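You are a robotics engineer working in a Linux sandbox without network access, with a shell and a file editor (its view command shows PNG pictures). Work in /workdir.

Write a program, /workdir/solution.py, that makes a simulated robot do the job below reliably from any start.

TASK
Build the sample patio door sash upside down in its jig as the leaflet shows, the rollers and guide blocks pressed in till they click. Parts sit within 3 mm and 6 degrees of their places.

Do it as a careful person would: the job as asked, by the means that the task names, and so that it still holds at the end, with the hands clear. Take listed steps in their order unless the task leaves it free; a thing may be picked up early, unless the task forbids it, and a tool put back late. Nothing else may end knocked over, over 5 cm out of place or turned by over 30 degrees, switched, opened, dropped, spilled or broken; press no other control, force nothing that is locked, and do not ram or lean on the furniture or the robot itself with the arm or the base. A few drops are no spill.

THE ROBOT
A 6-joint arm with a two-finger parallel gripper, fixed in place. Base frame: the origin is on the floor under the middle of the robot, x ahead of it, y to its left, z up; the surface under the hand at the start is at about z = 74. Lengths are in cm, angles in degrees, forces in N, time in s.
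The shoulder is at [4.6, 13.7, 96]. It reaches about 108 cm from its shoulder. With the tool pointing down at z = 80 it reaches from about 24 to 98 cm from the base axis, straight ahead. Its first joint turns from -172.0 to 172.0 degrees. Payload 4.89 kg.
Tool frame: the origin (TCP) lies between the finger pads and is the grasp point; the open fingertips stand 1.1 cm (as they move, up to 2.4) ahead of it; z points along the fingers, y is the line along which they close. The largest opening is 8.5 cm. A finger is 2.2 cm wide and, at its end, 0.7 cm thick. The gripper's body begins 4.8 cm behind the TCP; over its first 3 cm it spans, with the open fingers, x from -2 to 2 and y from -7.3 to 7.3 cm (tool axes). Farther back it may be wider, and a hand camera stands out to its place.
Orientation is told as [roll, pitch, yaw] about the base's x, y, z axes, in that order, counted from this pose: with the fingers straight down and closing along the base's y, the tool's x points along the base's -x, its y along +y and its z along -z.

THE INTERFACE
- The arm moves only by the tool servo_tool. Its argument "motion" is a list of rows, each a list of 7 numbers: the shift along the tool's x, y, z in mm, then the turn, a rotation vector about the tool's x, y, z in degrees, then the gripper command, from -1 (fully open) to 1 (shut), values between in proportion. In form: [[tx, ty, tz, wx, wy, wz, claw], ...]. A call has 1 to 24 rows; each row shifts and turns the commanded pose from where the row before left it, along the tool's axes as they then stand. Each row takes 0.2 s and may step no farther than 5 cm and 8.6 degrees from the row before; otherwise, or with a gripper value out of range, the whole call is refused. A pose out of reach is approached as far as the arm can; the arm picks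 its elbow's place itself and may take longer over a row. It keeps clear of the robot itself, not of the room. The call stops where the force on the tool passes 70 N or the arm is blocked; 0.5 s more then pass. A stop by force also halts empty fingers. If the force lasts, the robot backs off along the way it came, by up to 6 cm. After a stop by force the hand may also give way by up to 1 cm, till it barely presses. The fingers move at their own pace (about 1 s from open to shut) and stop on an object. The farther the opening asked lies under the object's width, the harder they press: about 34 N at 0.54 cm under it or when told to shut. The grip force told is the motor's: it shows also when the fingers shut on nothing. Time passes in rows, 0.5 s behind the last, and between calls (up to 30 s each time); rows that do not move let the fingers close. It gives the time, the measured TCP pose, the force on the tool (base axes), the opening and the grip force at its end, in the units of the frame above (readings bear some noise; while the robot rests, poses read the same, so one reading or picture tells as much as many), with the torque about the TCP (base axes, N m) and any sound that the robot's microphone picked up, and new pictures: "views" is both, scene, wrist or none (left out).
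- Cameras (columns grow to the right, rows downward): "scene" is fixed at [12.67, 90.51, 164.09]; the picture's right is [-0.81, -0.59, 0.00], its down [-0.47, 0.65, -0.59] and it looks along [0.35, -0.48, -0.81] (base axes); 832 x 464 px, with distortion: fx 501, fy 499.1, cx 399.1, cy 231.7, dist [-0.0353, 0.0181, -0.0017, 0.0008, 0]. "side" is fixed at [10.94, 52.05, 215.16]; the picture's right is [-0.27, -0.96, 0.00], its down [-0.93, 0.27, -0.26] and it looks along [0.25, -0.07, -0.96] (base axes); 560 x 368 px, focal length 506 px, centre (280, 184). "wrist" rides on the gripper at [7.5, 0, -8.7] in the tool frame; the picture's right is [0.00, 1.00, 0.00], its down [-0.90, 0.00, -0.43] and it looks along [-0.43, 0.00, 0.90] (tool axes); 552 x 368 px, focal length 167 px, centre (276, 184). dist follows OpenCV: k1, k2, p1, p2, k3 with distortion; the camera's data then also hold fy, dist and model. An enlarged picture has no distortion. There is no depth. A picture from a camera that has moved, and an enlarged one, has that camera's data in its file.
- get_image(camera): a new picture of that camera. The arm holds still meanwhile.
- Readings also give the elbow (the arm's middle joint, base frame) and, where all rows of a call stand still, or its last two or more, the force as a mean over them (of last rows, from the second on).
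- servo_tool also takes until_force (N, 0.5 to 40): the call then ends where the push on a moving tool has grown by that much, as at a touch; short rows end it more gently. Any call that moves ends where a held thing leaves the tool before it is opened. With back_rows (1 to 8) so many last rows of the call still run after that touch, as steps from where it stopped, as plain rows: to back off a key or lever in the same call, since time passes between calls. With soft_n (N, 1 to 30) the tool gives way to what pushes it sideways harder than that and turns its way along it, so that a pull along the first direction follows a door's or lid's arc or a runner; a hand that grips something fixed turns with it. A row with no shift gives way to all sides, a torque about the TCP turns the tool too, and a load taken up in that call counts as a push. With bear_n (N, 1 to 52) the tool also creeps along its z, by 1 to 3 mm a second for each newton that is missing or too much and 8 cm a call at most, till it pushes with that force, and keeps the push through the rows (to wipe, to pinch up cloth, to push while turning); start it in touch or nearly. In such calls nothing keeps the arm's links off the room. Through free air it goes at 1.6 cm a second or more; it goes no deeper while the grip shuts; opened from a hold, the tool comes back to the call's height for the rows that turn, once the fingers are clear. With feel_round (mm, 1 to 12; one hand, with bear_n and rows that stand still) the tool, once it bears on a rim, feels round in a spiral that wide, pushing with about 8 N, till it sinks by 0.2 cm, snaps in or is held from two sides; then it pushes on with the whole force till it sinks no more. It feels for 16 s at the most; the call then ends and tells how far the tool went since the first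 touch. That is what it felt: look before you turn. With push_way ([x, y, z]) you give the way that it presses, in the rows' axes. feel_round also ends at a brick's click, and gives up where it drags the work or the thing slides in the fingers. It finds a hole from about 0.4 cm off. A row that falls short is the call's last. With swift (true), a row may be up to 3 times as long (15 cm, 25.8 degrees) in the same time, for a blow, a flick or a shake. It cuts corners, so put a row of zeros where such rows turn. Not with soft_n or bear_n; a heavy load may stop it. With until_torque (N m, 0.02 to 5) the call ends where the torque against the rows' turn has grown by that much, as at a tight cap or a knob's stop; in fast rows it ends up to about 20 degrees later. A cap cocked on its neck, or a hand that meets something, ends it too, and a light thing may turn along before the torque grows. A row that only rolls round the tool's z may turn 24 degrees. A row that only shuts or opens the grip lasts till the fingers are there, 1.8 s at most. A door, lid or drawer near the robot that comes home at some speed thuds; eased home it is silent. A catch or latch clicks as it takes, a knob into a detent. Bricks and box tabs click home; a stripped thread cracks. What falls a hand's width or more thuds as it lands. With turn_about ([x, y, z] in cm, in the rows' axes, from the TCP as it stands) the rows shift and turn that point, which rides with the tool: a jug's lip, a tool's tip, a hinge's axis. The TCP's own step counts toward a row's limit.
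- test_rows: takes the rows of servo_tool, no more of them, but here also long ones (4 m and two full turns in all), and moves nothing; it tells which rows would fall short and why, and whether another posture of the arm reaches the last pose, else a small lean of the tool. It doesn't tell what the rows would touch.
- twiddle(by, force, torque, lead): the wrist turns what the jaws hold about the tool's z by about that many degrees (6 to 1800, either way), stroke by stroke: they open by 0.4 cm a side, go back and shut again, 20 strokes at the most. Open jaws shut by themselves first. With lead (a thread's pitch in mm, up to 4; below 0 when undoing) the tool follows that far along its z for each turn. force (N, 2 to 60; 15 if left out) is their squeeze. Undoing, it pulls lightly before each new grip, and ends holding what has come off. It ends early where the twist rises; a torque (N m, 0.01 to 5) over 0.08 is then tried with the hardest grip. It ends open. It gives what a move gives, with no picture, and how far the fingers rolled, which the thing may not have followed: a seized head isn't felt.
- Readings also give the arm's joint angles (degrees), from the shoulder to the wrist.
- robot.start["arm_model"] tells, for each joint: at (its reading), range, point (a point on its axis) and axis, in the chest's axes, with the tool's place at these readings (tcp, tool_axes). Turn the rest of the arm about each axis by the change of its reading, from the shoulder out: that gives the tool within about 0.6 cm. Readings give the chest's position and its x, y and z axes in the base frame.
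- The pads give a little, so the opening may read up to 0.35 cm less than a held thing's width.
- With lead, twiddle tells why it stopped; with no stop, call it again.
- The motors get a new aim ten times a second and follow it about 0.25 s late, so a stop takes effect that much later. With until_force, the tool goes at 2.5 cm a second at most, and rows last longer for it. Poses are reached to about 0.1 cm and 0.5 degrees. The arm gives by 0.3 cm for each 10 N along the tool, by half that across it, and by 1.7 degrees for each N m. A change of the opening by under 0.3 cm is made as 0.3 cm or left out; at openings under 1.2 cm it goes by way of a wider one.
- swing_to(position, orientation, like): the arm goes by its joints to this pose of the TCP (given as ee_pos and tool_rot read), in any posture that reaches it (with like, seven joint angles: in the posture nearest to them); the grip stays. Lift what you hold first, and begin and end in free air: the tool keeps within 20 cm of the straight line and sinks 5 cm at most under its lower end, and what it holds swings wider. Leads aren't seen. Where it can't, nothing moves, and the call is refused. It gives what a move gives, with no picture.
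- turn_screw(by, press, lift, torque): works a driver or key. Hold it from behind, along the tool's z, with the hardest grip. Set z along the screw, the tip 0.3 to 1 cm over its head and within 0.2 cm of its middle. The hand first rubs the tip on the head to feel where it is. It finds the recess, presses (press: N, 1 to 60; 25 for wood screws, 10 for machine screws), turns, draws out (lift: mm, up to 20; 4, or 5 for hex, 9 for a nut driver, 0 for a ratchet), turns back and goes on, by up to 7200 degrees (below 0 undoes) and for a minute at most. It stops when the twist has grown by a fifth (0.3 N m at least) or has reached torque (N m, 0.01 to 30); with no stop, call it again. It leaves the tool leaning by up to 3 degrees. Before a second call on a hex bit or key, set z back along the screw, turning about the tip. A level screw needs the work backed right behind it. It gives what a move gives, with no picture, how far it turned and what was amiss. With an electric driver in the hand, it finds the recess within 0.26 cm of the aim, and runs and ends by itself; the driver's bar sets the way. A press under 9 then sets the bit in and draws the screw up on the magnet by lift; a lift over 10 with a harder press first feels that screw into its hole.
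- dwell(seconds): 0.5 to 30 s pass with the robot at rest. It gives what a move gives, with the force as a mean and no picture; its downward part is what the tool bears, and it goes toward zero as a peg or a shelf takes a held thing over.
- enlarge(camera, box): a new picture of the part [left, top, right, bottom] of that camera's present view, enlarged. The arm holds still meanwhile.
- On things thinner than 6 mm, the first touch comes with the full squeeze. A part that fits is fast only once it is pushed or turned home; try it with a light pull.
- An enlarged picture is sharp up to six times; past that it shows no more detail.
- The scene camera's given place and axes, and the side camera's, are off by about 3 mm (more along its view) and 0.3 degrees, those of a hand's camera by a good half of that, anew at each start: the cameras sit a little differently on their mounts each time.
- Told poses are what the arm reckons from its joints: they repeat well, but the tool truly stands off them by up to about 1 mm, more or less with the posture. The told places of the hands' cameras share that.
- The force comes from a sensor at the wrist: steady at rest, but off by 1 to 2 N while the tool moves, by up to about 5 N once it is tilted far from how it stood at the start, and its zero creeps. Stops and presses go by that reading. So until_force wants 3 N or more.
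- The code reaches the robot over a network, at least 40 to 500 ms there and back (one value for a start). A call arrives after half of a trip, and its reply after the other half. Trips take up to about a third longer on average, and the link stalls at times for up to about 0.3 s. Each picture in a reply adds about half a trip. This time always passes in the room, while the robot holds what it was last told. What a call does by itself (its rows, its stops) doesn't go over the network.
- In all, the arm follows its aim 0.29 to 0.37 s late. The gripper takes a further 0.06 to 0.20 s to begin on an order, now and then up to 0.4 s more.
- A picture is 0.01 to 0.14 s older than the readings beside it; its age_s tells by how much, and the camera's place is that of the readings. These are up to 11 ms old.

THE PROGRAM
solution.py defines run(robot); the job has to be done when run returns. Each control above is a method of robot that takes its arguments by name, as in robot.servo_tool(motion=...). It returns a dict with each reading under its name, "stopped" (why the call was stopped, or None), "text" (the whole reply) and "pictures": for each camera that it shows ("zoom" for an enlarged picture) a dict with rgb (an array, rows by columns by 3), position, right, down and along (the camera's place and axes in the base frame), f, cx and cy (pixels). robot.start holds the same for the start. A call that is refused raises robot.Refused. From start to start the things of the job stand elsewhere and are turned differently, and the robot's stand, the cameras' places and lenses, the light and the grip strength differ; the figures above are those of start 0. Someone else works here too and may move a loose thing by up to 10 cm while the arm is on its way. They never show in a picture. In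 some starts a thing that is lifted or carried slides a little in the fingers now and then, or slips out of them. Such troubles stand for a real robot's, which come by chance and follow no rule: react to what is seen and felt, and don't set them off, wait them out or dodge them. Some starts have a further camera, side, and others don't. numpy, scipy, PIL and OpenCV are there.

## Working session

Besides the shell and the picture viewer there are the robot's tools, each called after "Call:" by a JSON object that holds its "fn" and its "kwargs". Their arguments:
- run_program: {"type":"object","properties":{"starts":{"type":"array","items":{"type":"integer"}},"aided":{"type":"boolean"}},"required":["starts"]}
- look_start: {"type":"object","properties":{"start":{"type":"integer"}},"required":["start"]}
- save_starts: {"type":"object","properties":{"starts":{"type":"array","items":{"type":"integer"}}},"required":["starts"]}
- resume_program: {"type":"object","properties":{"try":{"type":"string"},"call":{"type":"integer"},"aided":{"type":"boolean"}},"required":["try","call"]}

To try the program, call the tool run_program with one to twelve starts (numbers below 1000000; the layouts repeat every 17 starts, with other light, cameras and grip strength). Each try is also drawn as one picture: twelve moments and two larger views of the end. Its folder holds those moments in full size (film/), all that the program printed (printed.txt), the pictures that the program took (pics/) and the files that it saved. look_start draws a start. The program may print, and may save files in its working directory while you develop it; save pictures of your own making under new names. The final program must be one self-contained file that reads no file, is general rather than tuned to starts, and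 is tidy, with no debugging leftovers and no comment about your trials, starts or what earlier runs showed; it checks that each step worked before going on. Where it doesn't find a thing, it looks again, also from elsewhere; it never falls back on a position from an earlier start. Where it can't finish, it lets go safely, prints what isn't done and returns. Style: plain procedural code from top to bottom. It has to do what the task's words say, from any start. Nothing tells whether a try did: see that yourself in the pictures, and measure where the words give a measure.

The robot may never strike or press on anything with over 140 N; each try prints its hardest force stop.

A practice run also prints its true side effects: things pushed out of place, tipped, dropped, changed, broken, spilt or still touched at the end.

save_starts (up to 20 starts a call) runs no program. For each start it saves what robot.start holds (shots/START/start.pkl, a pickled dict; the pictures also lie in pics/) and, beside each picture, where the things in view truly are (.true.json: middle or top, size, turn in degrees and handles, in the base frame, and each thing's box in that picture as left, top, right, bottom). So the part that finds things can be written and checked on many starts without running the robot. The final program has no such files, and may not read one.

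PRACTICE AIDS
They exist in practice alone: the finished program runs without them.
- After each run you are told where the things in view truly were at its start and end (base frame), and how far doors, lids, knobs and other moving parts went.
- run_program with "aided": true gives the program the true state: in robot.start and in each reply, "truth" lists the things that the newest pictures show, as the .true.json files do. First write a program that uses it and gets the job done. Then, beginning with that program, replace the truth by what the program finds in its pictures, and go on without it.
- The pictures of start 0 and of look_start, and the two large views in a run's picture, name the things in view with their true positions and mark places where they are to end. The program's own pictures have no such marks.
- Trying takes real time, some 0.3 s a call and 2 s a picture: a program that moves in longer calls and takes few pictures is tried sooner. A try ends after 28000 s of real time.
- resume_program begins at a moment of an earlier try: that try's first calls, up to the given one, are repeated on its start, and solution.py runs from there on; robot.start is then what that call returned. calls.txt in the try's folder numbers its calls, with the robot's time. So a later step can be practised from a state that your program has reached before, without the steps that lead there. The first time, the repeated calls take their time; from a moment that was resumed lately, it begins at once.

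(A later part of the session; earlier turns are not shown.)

Call:
{"fn": "run_program", "kwargs": {"starts": [165,166,167,168,169,170,171,172,173,174,175,176]}}

```text
start 165: the program ran to its end; ended at 846 s after 438 calls; force stops 0; side effects: none; picture: runs/080_start165/film.png
truly, at the start (base frame, cm): head rail middle [54.0, 65.6, 75.6], turned -93.0 degrees; corner peg middle [59.6, 61.0, 76.5], turned -40.0 degrees; corner peg middle [59.4, 41.0, 76.5], turned 33.0 degrees; corner peg middle [66.6, 52.7, 76.5], turned 156.0 degrees; corner peg middle [67.3, 72.3, 76.5], turned 27.0 degrees; sash stile middle [56.5, 34.0, 80.0], turned 103.0 degrees; sash stile middle [70.0, 14.3, 80.0], turned -66.0 degrees; acrylic pane middle [74.4, 62.7, 81.5], turned -90.0 degrees; roller rail middle [83.8, 24.6, 76.2], turned 47.0 degrees; dust seal middle [81.2, 5.5, 75.2], turned -48.0 degrees; sash roller middle [64.6, 3.8, 74.7], turned -41.0 degrees; guide block middle [56.9, 14.8, 75.1], turned 43.0 degrees; sash roller middle [50.3, 36.2, 74.7], turned 104.0 degrees; guide block middle [61.5, 11.7, 75.1], turned 162.0 degrees
truly, at the end (base frame, cm): head rail middle [68.5, 37.6, 76.4], turned -90.0 degrees; corner peg middle [68.5, 47.4, 77.9], turned -90.0 degrees; corner peg middle [68.5, 27.7, 89.9], turned 0.0 degrees; corner peg middle [68.5, 27.7, 77.9], turned 180.0 degrees; corner peg middle [68.5, 47.4, 89.9], turned 0.0 degrees; sash stile middle [68.5, 27.7, 84.0], turned 90.0 degrees; sash stile middle [68.5, 47.4, 84.0], turned -90.0 degrees; acrylic pane middle [68.5, 37.5, 83.9], turned -90.0 degrees; roller rail middle [68.5, 37.6, 92.2], turned 90.0 degrees; dust seal middle [68.5, 37.5, 94.4], turned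 -90.0 degrees; sash roller middle [68.5, 32.1, 93.9], turned 90.0 degrees; guide block middle [68.5, 27.7, 94.3], turned 89.0 degrees; sash roller middle [68.5, 43.1, 93.9], turned 90.0 degrees; guide block middle [68.6, 47.5, 94.3], turned 180.0 degrees; leaflet middle [87.0, 57.4, 88.7], turned -92.0 degrees; pane holder middle [74.6, 62.7, 75.5], turned -90.0 degrees
At the roller rail: the roller rail is not where it was.
At the roller rail: the roller rail slipped out of the fingers.
At the first roller: the roller slipped out of the fingers.
The sash is built.

start 166: the program ran to its end; ended at 858 s after 363 calls; force stops 0; side effects: none; picture: runs/080_start166/film.png
truly, at the start (base frame, cm): head rail middle [54.6, 71.9, 75.6], turned -90.0 degrees; corner peg middle [63.6, 65.4, 76.5], turned 13.0 degrees; corner peg middle [67.0, 70.1, 76.5], turned -156.0 degrees; corner peg middle [59.4, 77.8, 76.5], turned 119.0 degrees; corner peg middle [68.7, 65.5, 76.5], turned -152.0 degrees; sash stile middle [80.0, 16.6, 80.0], turned -86.0 degrees; sash stile middle [74.7, 51.5, 80.0], turned -105.0 degrees; acrylic pane middle [73.4, 79.5, 81.5], turned -89.0 degrees; roller rail middle [55.8, 41.3, 76.2], turned -98.0 degrees; dust seal middle [61.2, 24.2, 75.2], turned -98.0 degrees; sash roller middle [58.2, 16.7, 74.7], turned -174.0 degrees; guide block middle [72.2, 25.6, 75.1], turned 126.0 degrees; sash roller middle [86.5, 38.6, 74.7], turned 110.0 degrees; guide block middle [66.1, 30.4, 75.1], turned -156.0 degrees
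truly, at the end (base frame, cm): head rail middle [68.5, 47.6, 76.4], turned -90.0 degrees; corner peg middle [68.6, 57.5, 77.9], turned 0.0 degrees; corner peg middle [68.6, 57.5, 89.9], turned 180.0 degrees; corner peg middle [68.5, 37.7, 89.9], turned 0.0 degrees; corner peg middle [68.5, 37.7, 77.9], turned -178.0 degrees; sash stile middle [68.6, 57.5, 84.0], turned -90.0 degrees; sash stile middle [68.5, 37.7, 84.0], turned 92.0 degrees; acrylic pane middle [68.5, 47.7, 83.9], turned -90.0 degrees; roller rail middle [68.6, 47.6, 92.2], turned -90.0 degrees; dust seal middle [68.6, 47.6, 94.4], turned -90.0 degrees; sash roller middle [68.6, 42.1, 93.9], turned 90.0 degrees; guide block middle [68.6, 57.5, 94.3], turned 179.0 degrees; sash roller middle [68.6, 53.1, 93.9], turned 90.0 degrees; guide block middle [68.5, 37.7, 94.3], turned 179.0 degrees; leaflet middle [86.1, 67.5, 88.7], turned -92.0 degrees
The sash is built.

start 167: the program ran to its end; ended at 738 s after 378 calls; force stops 0; side effects: none; picture: runs/080_start167/film.png
truly, at the start (base frame, cm): head rail middle [50.6, 66.2, 75.6], turned -91.0 degrees; corner peg middle [61.4, 54.7, 76.5], turned 154.0 degrees; corner peg middle [65.5, 55.3, 76.5], turned -13.0 degrees; corner peg middle [52.7, 49.6, 76.5], turned 68.0 degrees; corner peg middle [69.4, 38.8, 76.5], turned 59.0 degrees; sash stile middle [66.9, 13.3, 80.0], turned -98.0 degrees; sash stile middle [49.7, 16.7, 80.0], turned -126.0 degrees; acrylic pane middle [64.9, 69.1, 81.5], turned -87.0 degrees; roller rail middle [51.5, 33.3, 76.2], turned 97.0 degrees; dust seal middle [75.2, 5.7, 75.2], turned 113.0 degrees; sash roller middle [48.5, 10.1, 74.7], turned 71.0 degrees; guide block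 middle [84.1, 14.8, 75.1], turned 137.0 degrees; sash roller middle [57.3, 12.9, 74.7], turned 3.0 degrees; guide block middle [55.5, 2.5, 75.1], turned -39.0 degrees
truly, at the end (base frame, cm): head rail middle [63.5, 37.6, 76.4], turned -90.0 degrees; corner peg middle [63.5, 27.7, 89.9], turned 90.0 degrees; corner peg middle [63.5, 47.5, 89.9], turned 0.0 degrees; corner peg middle [63.5, 47.5, 77.9], turned 90.0 degrees; corner peg middle [63.5, 27.7, 77.9], turned 90.0 degrees; sash stile middle [63.5, 47.5, 84.0], turned -90.0 degrees; sash stile middle [63.5, 27.7, 84.0], turned 90.0 degrees; acrylic pane middle [63.5, 37.5, 83.9], turned -90.0 degrees; roller rail middle [63.5, 37.6, 92.2], turned 90.0 degrees; dust seal middle [63.5, 37.6, 94.4], turned 90.0 degrees; sash roller middle [63.6, 32.1, 93.9], turned 90.0 degrees; guide block middle [63.5, 47.5, 94.3], turned -179.0 degrees; sash roller middle [63.5, 43.1, 93.9], turned 90.0 degrees; guide block middle [63.6, 27.7, 94.3], turned 0.0 degrees; leaflet middle [81.0, 52.2, 88.7], turned -87.0 degrees; pane holder middle [65.1, 69.1, 75.5], turned -87.0 degrees
At the second guide block: the guide block is not where it was.
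The sash is built.

start 168: the program ran to its end; ended at 915 s after 383 calls; force stops 0; side effects: none; picture: runs/080_start168/film.png
truly, at the start (base frame, cm): head rail middle [64.6, 53.3, 75.6], turned -86.0 degrees; corner peg middle [67.5, 36.9, 76.5], turned -174.0 degrees; corner peg middle [70.6, 62.5, 76.5], turned 157.0 degrees; corner peg middle [72.9, 71.9, 76.5], turned 4.0 degrees; corner peg middle [69.8, 44.6, 76.5], turned 144.0 degrees; sash stile middle [98.7, 2.4, 80.0], turned -154.0 degrees; sash stile middle [69.1, 28.3, 80.0], turned -130.0 degrees; acrylic pane middle [83.1, 61.1, 81.5], turned -98.0 degrees; roller rail middle [63.6, 24.1, 76.2], turned -91.0 degrees; dust seal middle [90.9, 28.4, 75.2], turned -1.0 degrees; sash roller middle [69.1, 9.2, 74.7], turned -102.0 degrees; guide block middle [68.8, -0.1, 75.1], turned -17.0 degrees; sash roller middle [91.7, 8.4, 74.7], turned -78.0 degrees; guide block middle [71.2, 16.5, 75.1], turned -34.0 degrees
truly, at the end (base frame, cm): head rail middle [78.5, 32.6, 76.4], turned -90.0 degrees; corner peg middle [78.5, 22.7, 89.9], turned -180.0 degrees; corner peg middle [78.5, 42.5, 77.9], turned -180.0 degrees; corner peg middle [78.5, 42.6, 89.9], turned 0.0 degrees; corner peg middle [78.5, 22.7, 77.9], turned 90.0 degrees; sash stile middle [78.5, 42.6, 84.0], turned -90.0 degrees; sash stile middle [78.5, 22.7, 84.0], turned 90.0 degrees; acrylic pane middle [78.5, 32.6, 83.9], turned -90.0 degrees; roller rail middle [78.5, 32.7, 92.2], turned -90.0 degrees; dust seal middle [78.6, 32.7, 94.4], turned -89.0 degrees; sash roller middle [78.5, 38.2, 93.9], turned 90.0 degrees; guide block middle [78.5, 22.8, 94.3], turned 0.0 degrees; sash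 roller middle [78.5, 27.2, 93.9], turned 90.0 degrees; guide block middle [78.5, 42.6, 94.3], turned -90.0 degrees; leaflet middle [97.8, 52.5, 88.7], turned -90.0 degrees; pane holder middle [83.3, 61.0, 75.5], turned -98.0 degrees
The sash is built.

start 169: the program ran to its end; ended at 839 s after 381 calls; force stops 0; side effects: none; picture: runs/080_start169/film.png
truly, at the start (base frame, cm): head rail middle [51.9, 63.6, 75.6], turned 104.0 degrees; corner peg middle [60.3, 67.7, 76.5], turned -102.0 degrees; corner peg middle [69.2, 41.5, 76.5], turned -139.0 degrees; corner peg middle [60.6, 59.8, 76.5], turned 71.0 degrees; corner peg middle [59.2, 78.0, 76.5], turned -80.0 degrees; sash stile middle [56.2, 34.4, 80.0], turned 160.0 degrees; sash stile middle [74.1, -0.1, 80.0], turned -86.0 degrees; acrylic pane middle [69.2, 65.2, 81.5], turned -93.0 degrees; roller rail middle [48.1, 30.3, 76.2], turned -93.0 degrees; dust seal middle [67.5, 10.2, 75.2], turned 110.0 degrees; sash roller middle [50.3, 13.2, 74.7], turned 8.0 degrees; guide block middle [74.3, 22.2, 75.1], turned 100.0 degrees; sash roller middle [61.6, 5.4, 74.7], turned 40.0 degrees; guide block middle [79.1, 24.7, 75.1], turned 9.0 degrees
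truly, at the end (base frame, cm): head rail middle [63.5, 37.4, 76.4], turned 90.0 degrees; corner peg middle [63.5, 47.4, 77.9], turned -90.0 degrees; corner peg middle [63.5, 27.5, 77.9], turned 180.0 degrees; corner peg middle [63.5, 27.6, 89.9], turned 90.0 degrees; corner peg middle [63.5, 47.4, 89.9], turned -90.0 degrees; sash stile middle [63.5, 27.6, 84.0], turned 90.0 degrees; sash stile middle [63.5, 47.4, 84.0], turned -90.0 degrees; acrylic pane middle [63.5, 37.5, 83.9], turned -90.0 degrees; roller rail middle [63.5, 37.5, 92.2], turned -90.0 degrees; dust seal middle [63.6, 37.6, 94.4], turned 90.0 degrees; sash roller middle [63.5, 32.0, 93.9], turned 89.0 degrees; guide block middle [63.5, 27.6, 94.3], turned 90.0 degrees; sash roller middle [63.6, 43.0, 93.9], turned 90.0 degrees; guide block middle [63.6, 47.4, 94.3], turned -1.0 degrees; leaflet middle [82.2, 54.4, 88.7], turned -94.0 degrees; pane holder middle [69.4, 65.2, 75.5], turned -93.0 degrees
At the second upper peg: the corner peg slipped out of the fingers.
The sash is built.

start 170: the program ran to its end; ended at 1061 s after 468 calls; force stops 0; side effects: none; picture: runs/080_start170/film.png
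truly, at the start (base frame, cm): head rail middle [45.9, 69.7, 75.6], turned -92.0 degrees; corner peg middle [51.0, 71.7, 76.5], turned 2.0 degrees; corner peg middle [50.3, 53.8, 76.5], turned 32.0 degrees; corner peg middle [41.0, 56.9, 76.5], turned -129.0 degrees; corner peg middle [64.7, 80.7, 76.5], turned 114.0 degrees; sash stile middle [62.5, 19.0, 80.0], turned -43.0 degrees; sash stile middle [67.4, 34.1, 80.0], turned 73.0 degrees; acrylic pane middle [57.2, 67.4, 81.5], turned -90.0 degrees; roller rail middle [43.3, 39.2, 76.2], turned -97.0 degrees; dust seal middle [43.3, 3.6, 75.2], turned -63.0 degrees; sash roller middle [48.5, 21.9, 74.7], turned -135.0 degrees; guide block middle [64.1, 24.6, 75.1], turned 112.0 degrees; sash roller middle [78.2, 35.8, 74.7], turned -90.0 degrees; guide block middle [49.2, 15.1, 75.1], turned 136.0 degrees; oil bottle middle [67.0, -4.3, 78.9], turned -90.0 degrees; track brush middle [63.7, -10.3, 78.3], turned -90.0 degrees
truly, at the end (base frame, cm): head rail middle [58.5, 42.5, 76.4], turned -90.0 degrees; corner peg middle [58.5, 32.5, 89.9], turned 0.0 degrees; corner peg middle [58.5, 52.4, 77.9], turned 0.0 degrees; corner peg middle [58.5, 32.6, 77.9], turned -180.0 degrees; corner peg middle [58.5, 52.4, 89.9], turned 90.0 degrees; sash stile middle [58.5, 52.4, 84.0], turned -90.0 degrees; sash stile middle [58.5, 32.6, 84.0], turned 91.0 degrees; acrylic pane middle [58.5, 42.4, 83.9], turned -90.0 degrees; roller rail middle [58.5, 42.4, 92.2], turned -90.0 degrees; dust seal middle [58.5, 42.4, 94.4], turned -90.0 degrees; sash roller middle [58.5, 36.9, 93.9], turned 90.0 degrees; guide block middle [58.5, 32.5, 94.3], turned 90.0 degrees; sash roller middle [58.5, 47.9, 93.9], turned -91.0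 degrees; guide block middle [58.5, 52.3, 94.3], turned -180.0 degrees; leaflet middle [76.4, 61.9, 88.7], turned -90.0 degrees; pane holder middle [57.4, 67.4, 75.5], turned -90.0 degrees
At the second roller: the roller slipped out of the fingers.
At the second roller: the roller is not where it was.
The sash is built.

start 171: the program ran to its end; ended at 815 s after 422 calls; force stops 0; side effects: none; picture: runs/080_start171/film.png
truly, at the start (base frame, cm): head rail middle [50.6, 76.7, 75.6], turned 83.0 degrees; corner peg middle [45.1, 73.8, 76.5], turned -115.0 degrees; corner peg middle [57.6, 78.8, 76.5], turned 100.0 degrees; corner peg middle [45.3, 49.2, 76.5], turned -143.0 degrees; corner peg middle [53.1, 40.8, 76.5], turned 173.0 degrees; sash stile middle [50.4, 47.7, 80.0], turned 116.0 degrees; sash stile middle [70.0, 20.8, 80.0], turned 102.0 degrees; acrylic pane middle [64.1, 74.6, 81.5], turned -94.0 degrees; roller rail middle [44.1, 34.2, 76.2], turned -95.0 degrees; dust seal middle [78.2, 17.4, 75.2], turned -78.0 degrees; sash roller middle [49.4, 16.3, 74.7], turned 65.0 degrees; guide block middle [73.5, 36.6, 75.1], turned 131.0 degrees; sash roller middle [57.1, 17.3, 74.7], turned -7.0 degrees; guide block middle [58.2, 26.0, 75.1], turned 56.0 degrees
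truly, at the end (base frame, cm): head rail middle [58.5, 47.6, 76.4], turned 90.0 degrees; corner peg middle [58.6, 57.5, 77.9], turned -90.0 degrees; corner peg middle [58.5, 37.7, 89.9], turned 90.0 degrees; corner peg middle [58.6, 57.5, 89.9], turned 180.0 degrees; corner peg middle [58.5, 37.7, 77.9], turned -180.0 degrees; sash stile middle [58.5, 37.7, 84.0], turned 90.0 degrees; sash stile middle [58.6, 57.5, 84.0], turned -90.0 degrees; acrylic pane middle [58.5, 47.6, 83.9], turned -90.0 degrees; roller rail middle [58.5, 47.6, 92.2], turned -90.0 degrees; dust seal middle [58.5, 47.6, 94.4], turned -90.0 degrees; sash roller middle [58.5, 42.1, 93.9], turned 90.0 degrees; guide block middle [58.6, 57.5, 94.3], turned 180.0 degrees; sash roller middle [58.5, 53.1, 93.9], turned 90.0 degrees; guide block middle [58.5, 37.7, 94.3], turned 90.0 degrees; leaflet middle [76.1, 64.2, 88.7], turned -91.0 degrees; pane holder middle [64.4, 74.6, 75.5], turned -94.0 degrees
At the second stile: the stile slipped out of the fingers.
The sash is built.

start 172: the program ran to its end; ended at 903 s after 380 calls; force stops 0; side effects: none; picture: runs/080_start172/film.png
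truly, at the start (base frame, cm): head rail middle [49.1, 61.5, 75.6], turned -95.0 degrees; corner peg middle [55.2, 72.3, 76.5], turned 9.0 degrees; corner peg middle [54.3, 58.7, 76.5], turned 31.0 degrees; corner peg middle [63.0, 56.3, 76.5], turned 113.0 degrees; corner peg middle [72.2, 71.6, 76.5], turned -40.0 degrees; sash stile middle [53.8, 13.1, 80.0], turned -12.0 degrees; sash stile middle [71.7, 31.4, 80.0], turned -172.0 degrees; acrylic pane middle [70.4, 60.0, 81.5], turned -80.0 degrees; roller rail middle [51.9, 32.7, 76.2], turned -81.0 degrees; dust seal middle [59.1, -5.5, 75.2], turned -7.0 degrees; sash roller middle [79.4, 5.3, 74.7], turned 124.0 degrees; guide block middle [59.1, 3.0, 75.1], turned -162.0 degrees; sash roller middle [72.8, 25.7, 74.7], turned 7.0 degrees; guide block middle [74.1, 16.1, 75.1], turned -135.0 degrees; leaflet middle [82.9, 52.5, 88.7], turned -90.0 degrees
truly, at the end (base frame, cm): head rail middle [63.5, 32.6, 76.4], turned -90.0 degrees; corner peg middle [63.5, 42.5, 77.9], turned 0.0 degrees; corner peg middle [63.5, 22.7, 77.9], turned 0.0 degrees; corner peg middle [63.5, 22.7, 89.9], turned 90.0 degrees; corner peg middle [63.4, 42.5, 89.9], turned 0.0 degrees; sash stile middle [63.5, 42.5, 84.0], turned -89.0 degrees; sash stile middle [63.5, 22.7, 84.0], turned 90.0 degrees; acrylic pane middle [63.5, 32.7, 83.9], turned -90.0 degrees; roller rail middle [63.4, 32.6, 92.2], turned -90.0 degrees; dust seal middle [63.4, 32.6, 94.4], turned 90.0 degrees; sash roller middle [63.4, 38.1, 93.9], turned 90.0 degrees; guide block middle [63.4, 42.5, 94.3], turned -90.0 degrees; sash roller middle [63.4, 27.1, 93.9], turned 90.0 degrees; guide block middle [63.4, 22.7, 94.3], turned -89.0 degrees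; leaflet middle [82.9, 52.5, 88.7], turned -90.0 degrees; pane holder middle [70.7, 60.0, 75.5], turned -80.0 degrees
The sash is built.

start 173: the program ran to its end; ended at 804 s after 357 calls; force stops 0; side effects: none; picture: runs/080_start173/film.png
truly, at the start (base frame, cm): head rail middle [58.8, 56.7, 75.6], turned 114.0 degrees; corner peg middle [70.7, 63.6, 76.5], turned -122.0 degrees; corner peg middle [71.5, 55.5, 76.5], turned 103.0 degrees; corner peg middle [83.6, 52.6, 76.5], turned -9.0 degrees; corner peg middle [53.5, 39.1, 76.5], turned -105.0 degrees; sash stile middle [68.5, 8.3, 80.0], turned 175.0 degrees; sash stile middle [69.9, 14.2, 80.0], turned -145.0 degrees; acrylic pane middle [78.6, 62.2, 81.5], turned -89.0 degrees; roller rail middle [60.2, 30.4, 76.2], turned -81.0 degrees; dust seal middle [91.7, 24.9, 75.2], turned -89.0 degrees; sash roller middle [68.9, -2.2, 74.7], turned -1.0 degrees; guide block middle [68.0, 21.8, 75.1], turned -170.0 degrees; sash roller middle [81.0, 12.1, 74.7], turned -113.0 degrees; guide block middle [59.9, 16.0, 75.1], turned -91.0 degrees
truly, at the end (base frame, cm): head rail middle [73.5, 32.6, 76.4], turned 90.0 degrees; corner peg middle [73.6, 22.7, 89.9], turned -90.0 degrees; corner peg middle [73.5, 42.5, 77.9], turned 90.0 degrees; corner peg middle [73.5, 42.5, 89.9], turned -90.0 degrees; corner peg middle [73.5, 22.7, 77.9], turned -180.0 degrees; sash stile middle [73.6, 22.7, 84.0], turned 90.0 degrees; sash stile middle [73.5, 42.5, 84.0], turned -90.0 degrees; acrylic pane middle [73.5, 32.6, 83.9], turned -90.0 degrees; roller rail middle [73.5, 32.6, 92.2], turned -90.0 degrees; dust seal middle [73.5, 32.7, 94.4], turned -90.0 degrees; sash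 roller middle [73.6, 27.1, 93.9], turned 90.0 degrees; guide block middle [73.5, 42.5, 94.3], turned 180.0 degrees; sash roller middle [73.5, 38.1, 93.9], turned 90.0 degrees; guide block middle [73.6, 22.7, 94.3], turned -91.0 degrees; leaflet middle [93.0, 52.7, 88.7], turned -89.0 degrees; pane holder middle [78.9, 62.2, 75.5], turned -89.0 degrees
The sash is built.

start 174: the program ran to its end; ended at 720 s after 377 calls; force stops 0; side effects: none; picture: runs/080_start174/film.png
truly, at the start (base frame, cm): head rail middle [49.0, 65.0, 75.6], turned -90.0 degrees; corner peg middle [54.5, 54.0, 76.5], turned 97.0 degrees; corner peg middle [49.0, 44.4, 76.5], turned 99.0 degrees; corner peg middle [54.2, 49.5, 76.5], turned 150.0 degrees; corner peg middle [53.0, 66.3, 76.5], turned -58.0 degrees; sash stile middle [54.5, 0.3, 80.0], turned -97.0 degrees; sash stile middle [62.5, 11.9, 80.0], turned 66.0 degrees; acrylic pane middle [67.5, 68.9, 81.5], turned -92.0 degrees; roller rail middle [52.2, 30.0, 76.2], turned -77.0 degrees; dust seal middle [76.3, 20.0, 75.2], turned -165.0 degrees; sash roller middle [64.5, 19.1, 74.7], turned -144.0 degrees; guide block middle [53.6, 11.9, 75.1], turned -152.0 degrees; sash roller middle [47.6, 12.6, 74.7], turned 57.0 degrees; guide block middle [80.9, 25.0, 75.1], turned -139.0 degrees
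truly, at the end (base frame, cm): head rail middle [63.5, 37.6, 76.4], turned -90.0 degrees; corner peg middle [63.5, 47.5, 77.9], turned 90.0 degrees; corner peg middle [63.5, 27.7, 77.9], turned 90.0 degrees; corner peg middle [63.5, 47.5, 89.9], turned 180.0 degrees; corner peg middle [63.5, 27.7, 89.9], turned -90.0 degrees; sash stile middle [63.5, 47.5, 84.0], turned -90.0 degrees; sash stile middle [63.5, 27.6, 84.0], turned 90.0 degrees; acrylic pane middle [63.5, 37.6, 83.9], turned -90.0 degrees; roller rail middle [63.5, 37.6, 92.2], turned -90.0 degrees; dust seal middle [63.5, 37.7, 94.4], turned -90.0 degrees; sash roller middle [63.5, 43.1, 93.9], turned 90.0 degrees; guide block middle [63.5, 47.5, 94.3], turned -180.0 degrees; sash roller middle [63.5, 32.1, 93.9], turned 90.0 degrees; guide block middle [63.5, 27.7, 94.3], turned -91.0 degrees; leaflet middle [81.9, 53.6, 88.7], turned -95.0 degrees; pane holder middle [67.8, 68.9, 75.5], turned -92.0 degrees
The sash is built.

start 175: the program ran to its end; ended at 976 s after 483 calls; force stops 0; side effects: none; picture: runs/080_start175/film.png
truly, at the start (base frame, cm): head rail middle [61.8, 73.2, 75.6], turned -101.0 degrees; corner peg middle [55.5, 82.4, 76.5], turned 109.0 degrees; corner peg middle [81.6, 46.6, 76.5], turned -62.0 degrees; corner peg middle [65.9, 47.6, 76.5], turned 75.0 degrees; corner peg middle [69.5, 73.8, 76.5], turned 47.0 degrees; sash stile middle [89.2, 27.3, 80.0], turned 130.0 degrees; sash stile middle [77.2, 28.9, 80.0], turned 128.0 degrees; acrylic pane middle [78.9, 72.7, 81.5], turned -115.0 degrees; roller rail middle [60.5, 44.8, 76.2], turned -96.0 degrees; dust seal middle [81.8, 39.4, 75.2], turned -156.0 degrees; sash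 roller middle [68.0, 13.0, 74.7], turned 34.0 degrees; guide block middle [66.2, 21.9, 75.1], turned -43.0 degrees; sash roller middle [59.2, 26.3, 74.7], turned 113.0 degrees; guide block middle [73.8, 20.9, 75.1], turned 26.0 degrees
truly, at the end (base frame, cm): head rail middle [73.5, 47.6, 76.4], turned -90.0 degrees; corner peg middle [73.5, 37.7, 89.9], turned 90.0 degrees; corner peg middle [73.5, 37.7, 77.9], turned -90.0 degrees; corner peg middle [73.5, 57.5, 77.9], turned 0.0 degrees; corner peg middle [73.5, 57.5, 89.9], turned -180.0 degrees; sash stile middle [73.5, 57.6, 84.0], turned -90.0 degrees; sash stile middle [73.5, 37.6, 84.0], turned 90.0 degrees; acrylic pane middle [73.5, 47.7, 83.9], turned -90.0 degrees; roller rail middle [73.5, 47.6, 92.2], turned -90.0 degrees; dust seal middle [73.5, 47.5, 94.4], turned -90.0 degrees; sash roller middle [73.5, 53.1, 93.9], turned 90.0 degrees; guide block middle [73.5, 57.5, 94.3], turned 0.0 degrees; sash roller middle [73.5, 42.1, 93.9], turned 90.0 degrees; guide block middle [73.5, 37.7, 94.3], turned 1.0 degrees; leaflet middle [93.1, 66.9, 88.7], turned -89.0 degrees; pane holder middle [79.1, 72.6, 75.5], turned -115.0 degrees
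At the second stile: the stile slipped out of the fingers.
At the pane: the pane slipped out of the fingers.
At the second upper peg: the corner peg is not where it was.
The sash is built.

start 176: the program ran to its end; ended at 744 s after 374 calls; force stops 0; side effects: none; picture: runs/080_start176/film.png
truly, at the start (base frame, cm): head rail middle [47.5, 74.9, 75.6], turned -84.0 degrees; corner peg middle [47.2, 60.1, 76.5], turned -117.0 degrees; corner peg middle [40.4, 77.6, 76.5], turned -114.0 degrees; corner peg middle [64.5, 59.1, 76.5], turned -169.0 degrees; corner peg middle [41.0, 42.3, 76.5], turned -74.0 degrees; sash stile middle [46.9, 9.2, 80.0], turned -61.0 degrees; sash stile middle [51.9, 31.1, 80.0], turned -68.0 degrees; acrylic pane middle [56.5, 67.0, 81.5], turned -70.0 degrees; roller rail middle [40.7, 58.0, 76.2], turned 83.0 degrees; dust seal middle [63.8, 9.3, 75.2], turned -57.0 degrees; sash roller middle [56.3, 19.6, 74.7], turned 113.0 degrees; guide block middle [65.9, 26.6, 75.1], turned -149.0 degrees; sash roller middle [69.3, 19.8, 74.7], turned -93.0 degrees; guide block middle [72.5, 34.4, 75.1], turned -122.0 degrees
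truly, at the end (base frame, cm): head rail middle [58.5, 42.5, 76.4], turned -90.0 degrees; corner peg middle [58.6, 32.6, 77.9], turned -90.0 degrees; corner peg middle [58.5, 52.4, 77.9], turned 180.0 degrees; corner peg middle [58.6, 52.4, 89.9], turned -180.0 degrees; corner peg middle [58.6, 32.6, 89.9], turned -90.0 degrees; sash stile middle [58.6, 32.7, 84.0], turned 91.0 degrees; sash stile middle [58.6, 52.4, 84.0], turned -90.0 degrees; acrylic pane middle [58.6, 42.6, 83.9], turned -90.0 degrees; roller rail middle [58.6, 42.5, 92.2], turned 90.0 degrees; dust seal middle [58.6, 42.6, 94.4], turned -90.0 degrees; sash roller middle [58.7, 37.0, 93.9], turned 90.0 degrees; guide block middle [58.7, 32.6, 94.3], turned -179.0 degrees; sash roller middle [58.6, 48.0, 93.9], turned 90.0 degrees; guide block middle [58.6, 52.4, 94.3], turned -89.0 degrees; leaflet middle [76.0, 62.3, 88.7], turned -93.0 degrees; pane holder middle [56.8, 67.0, 75.5], turned -70.0 degrees
The sash is built.
```

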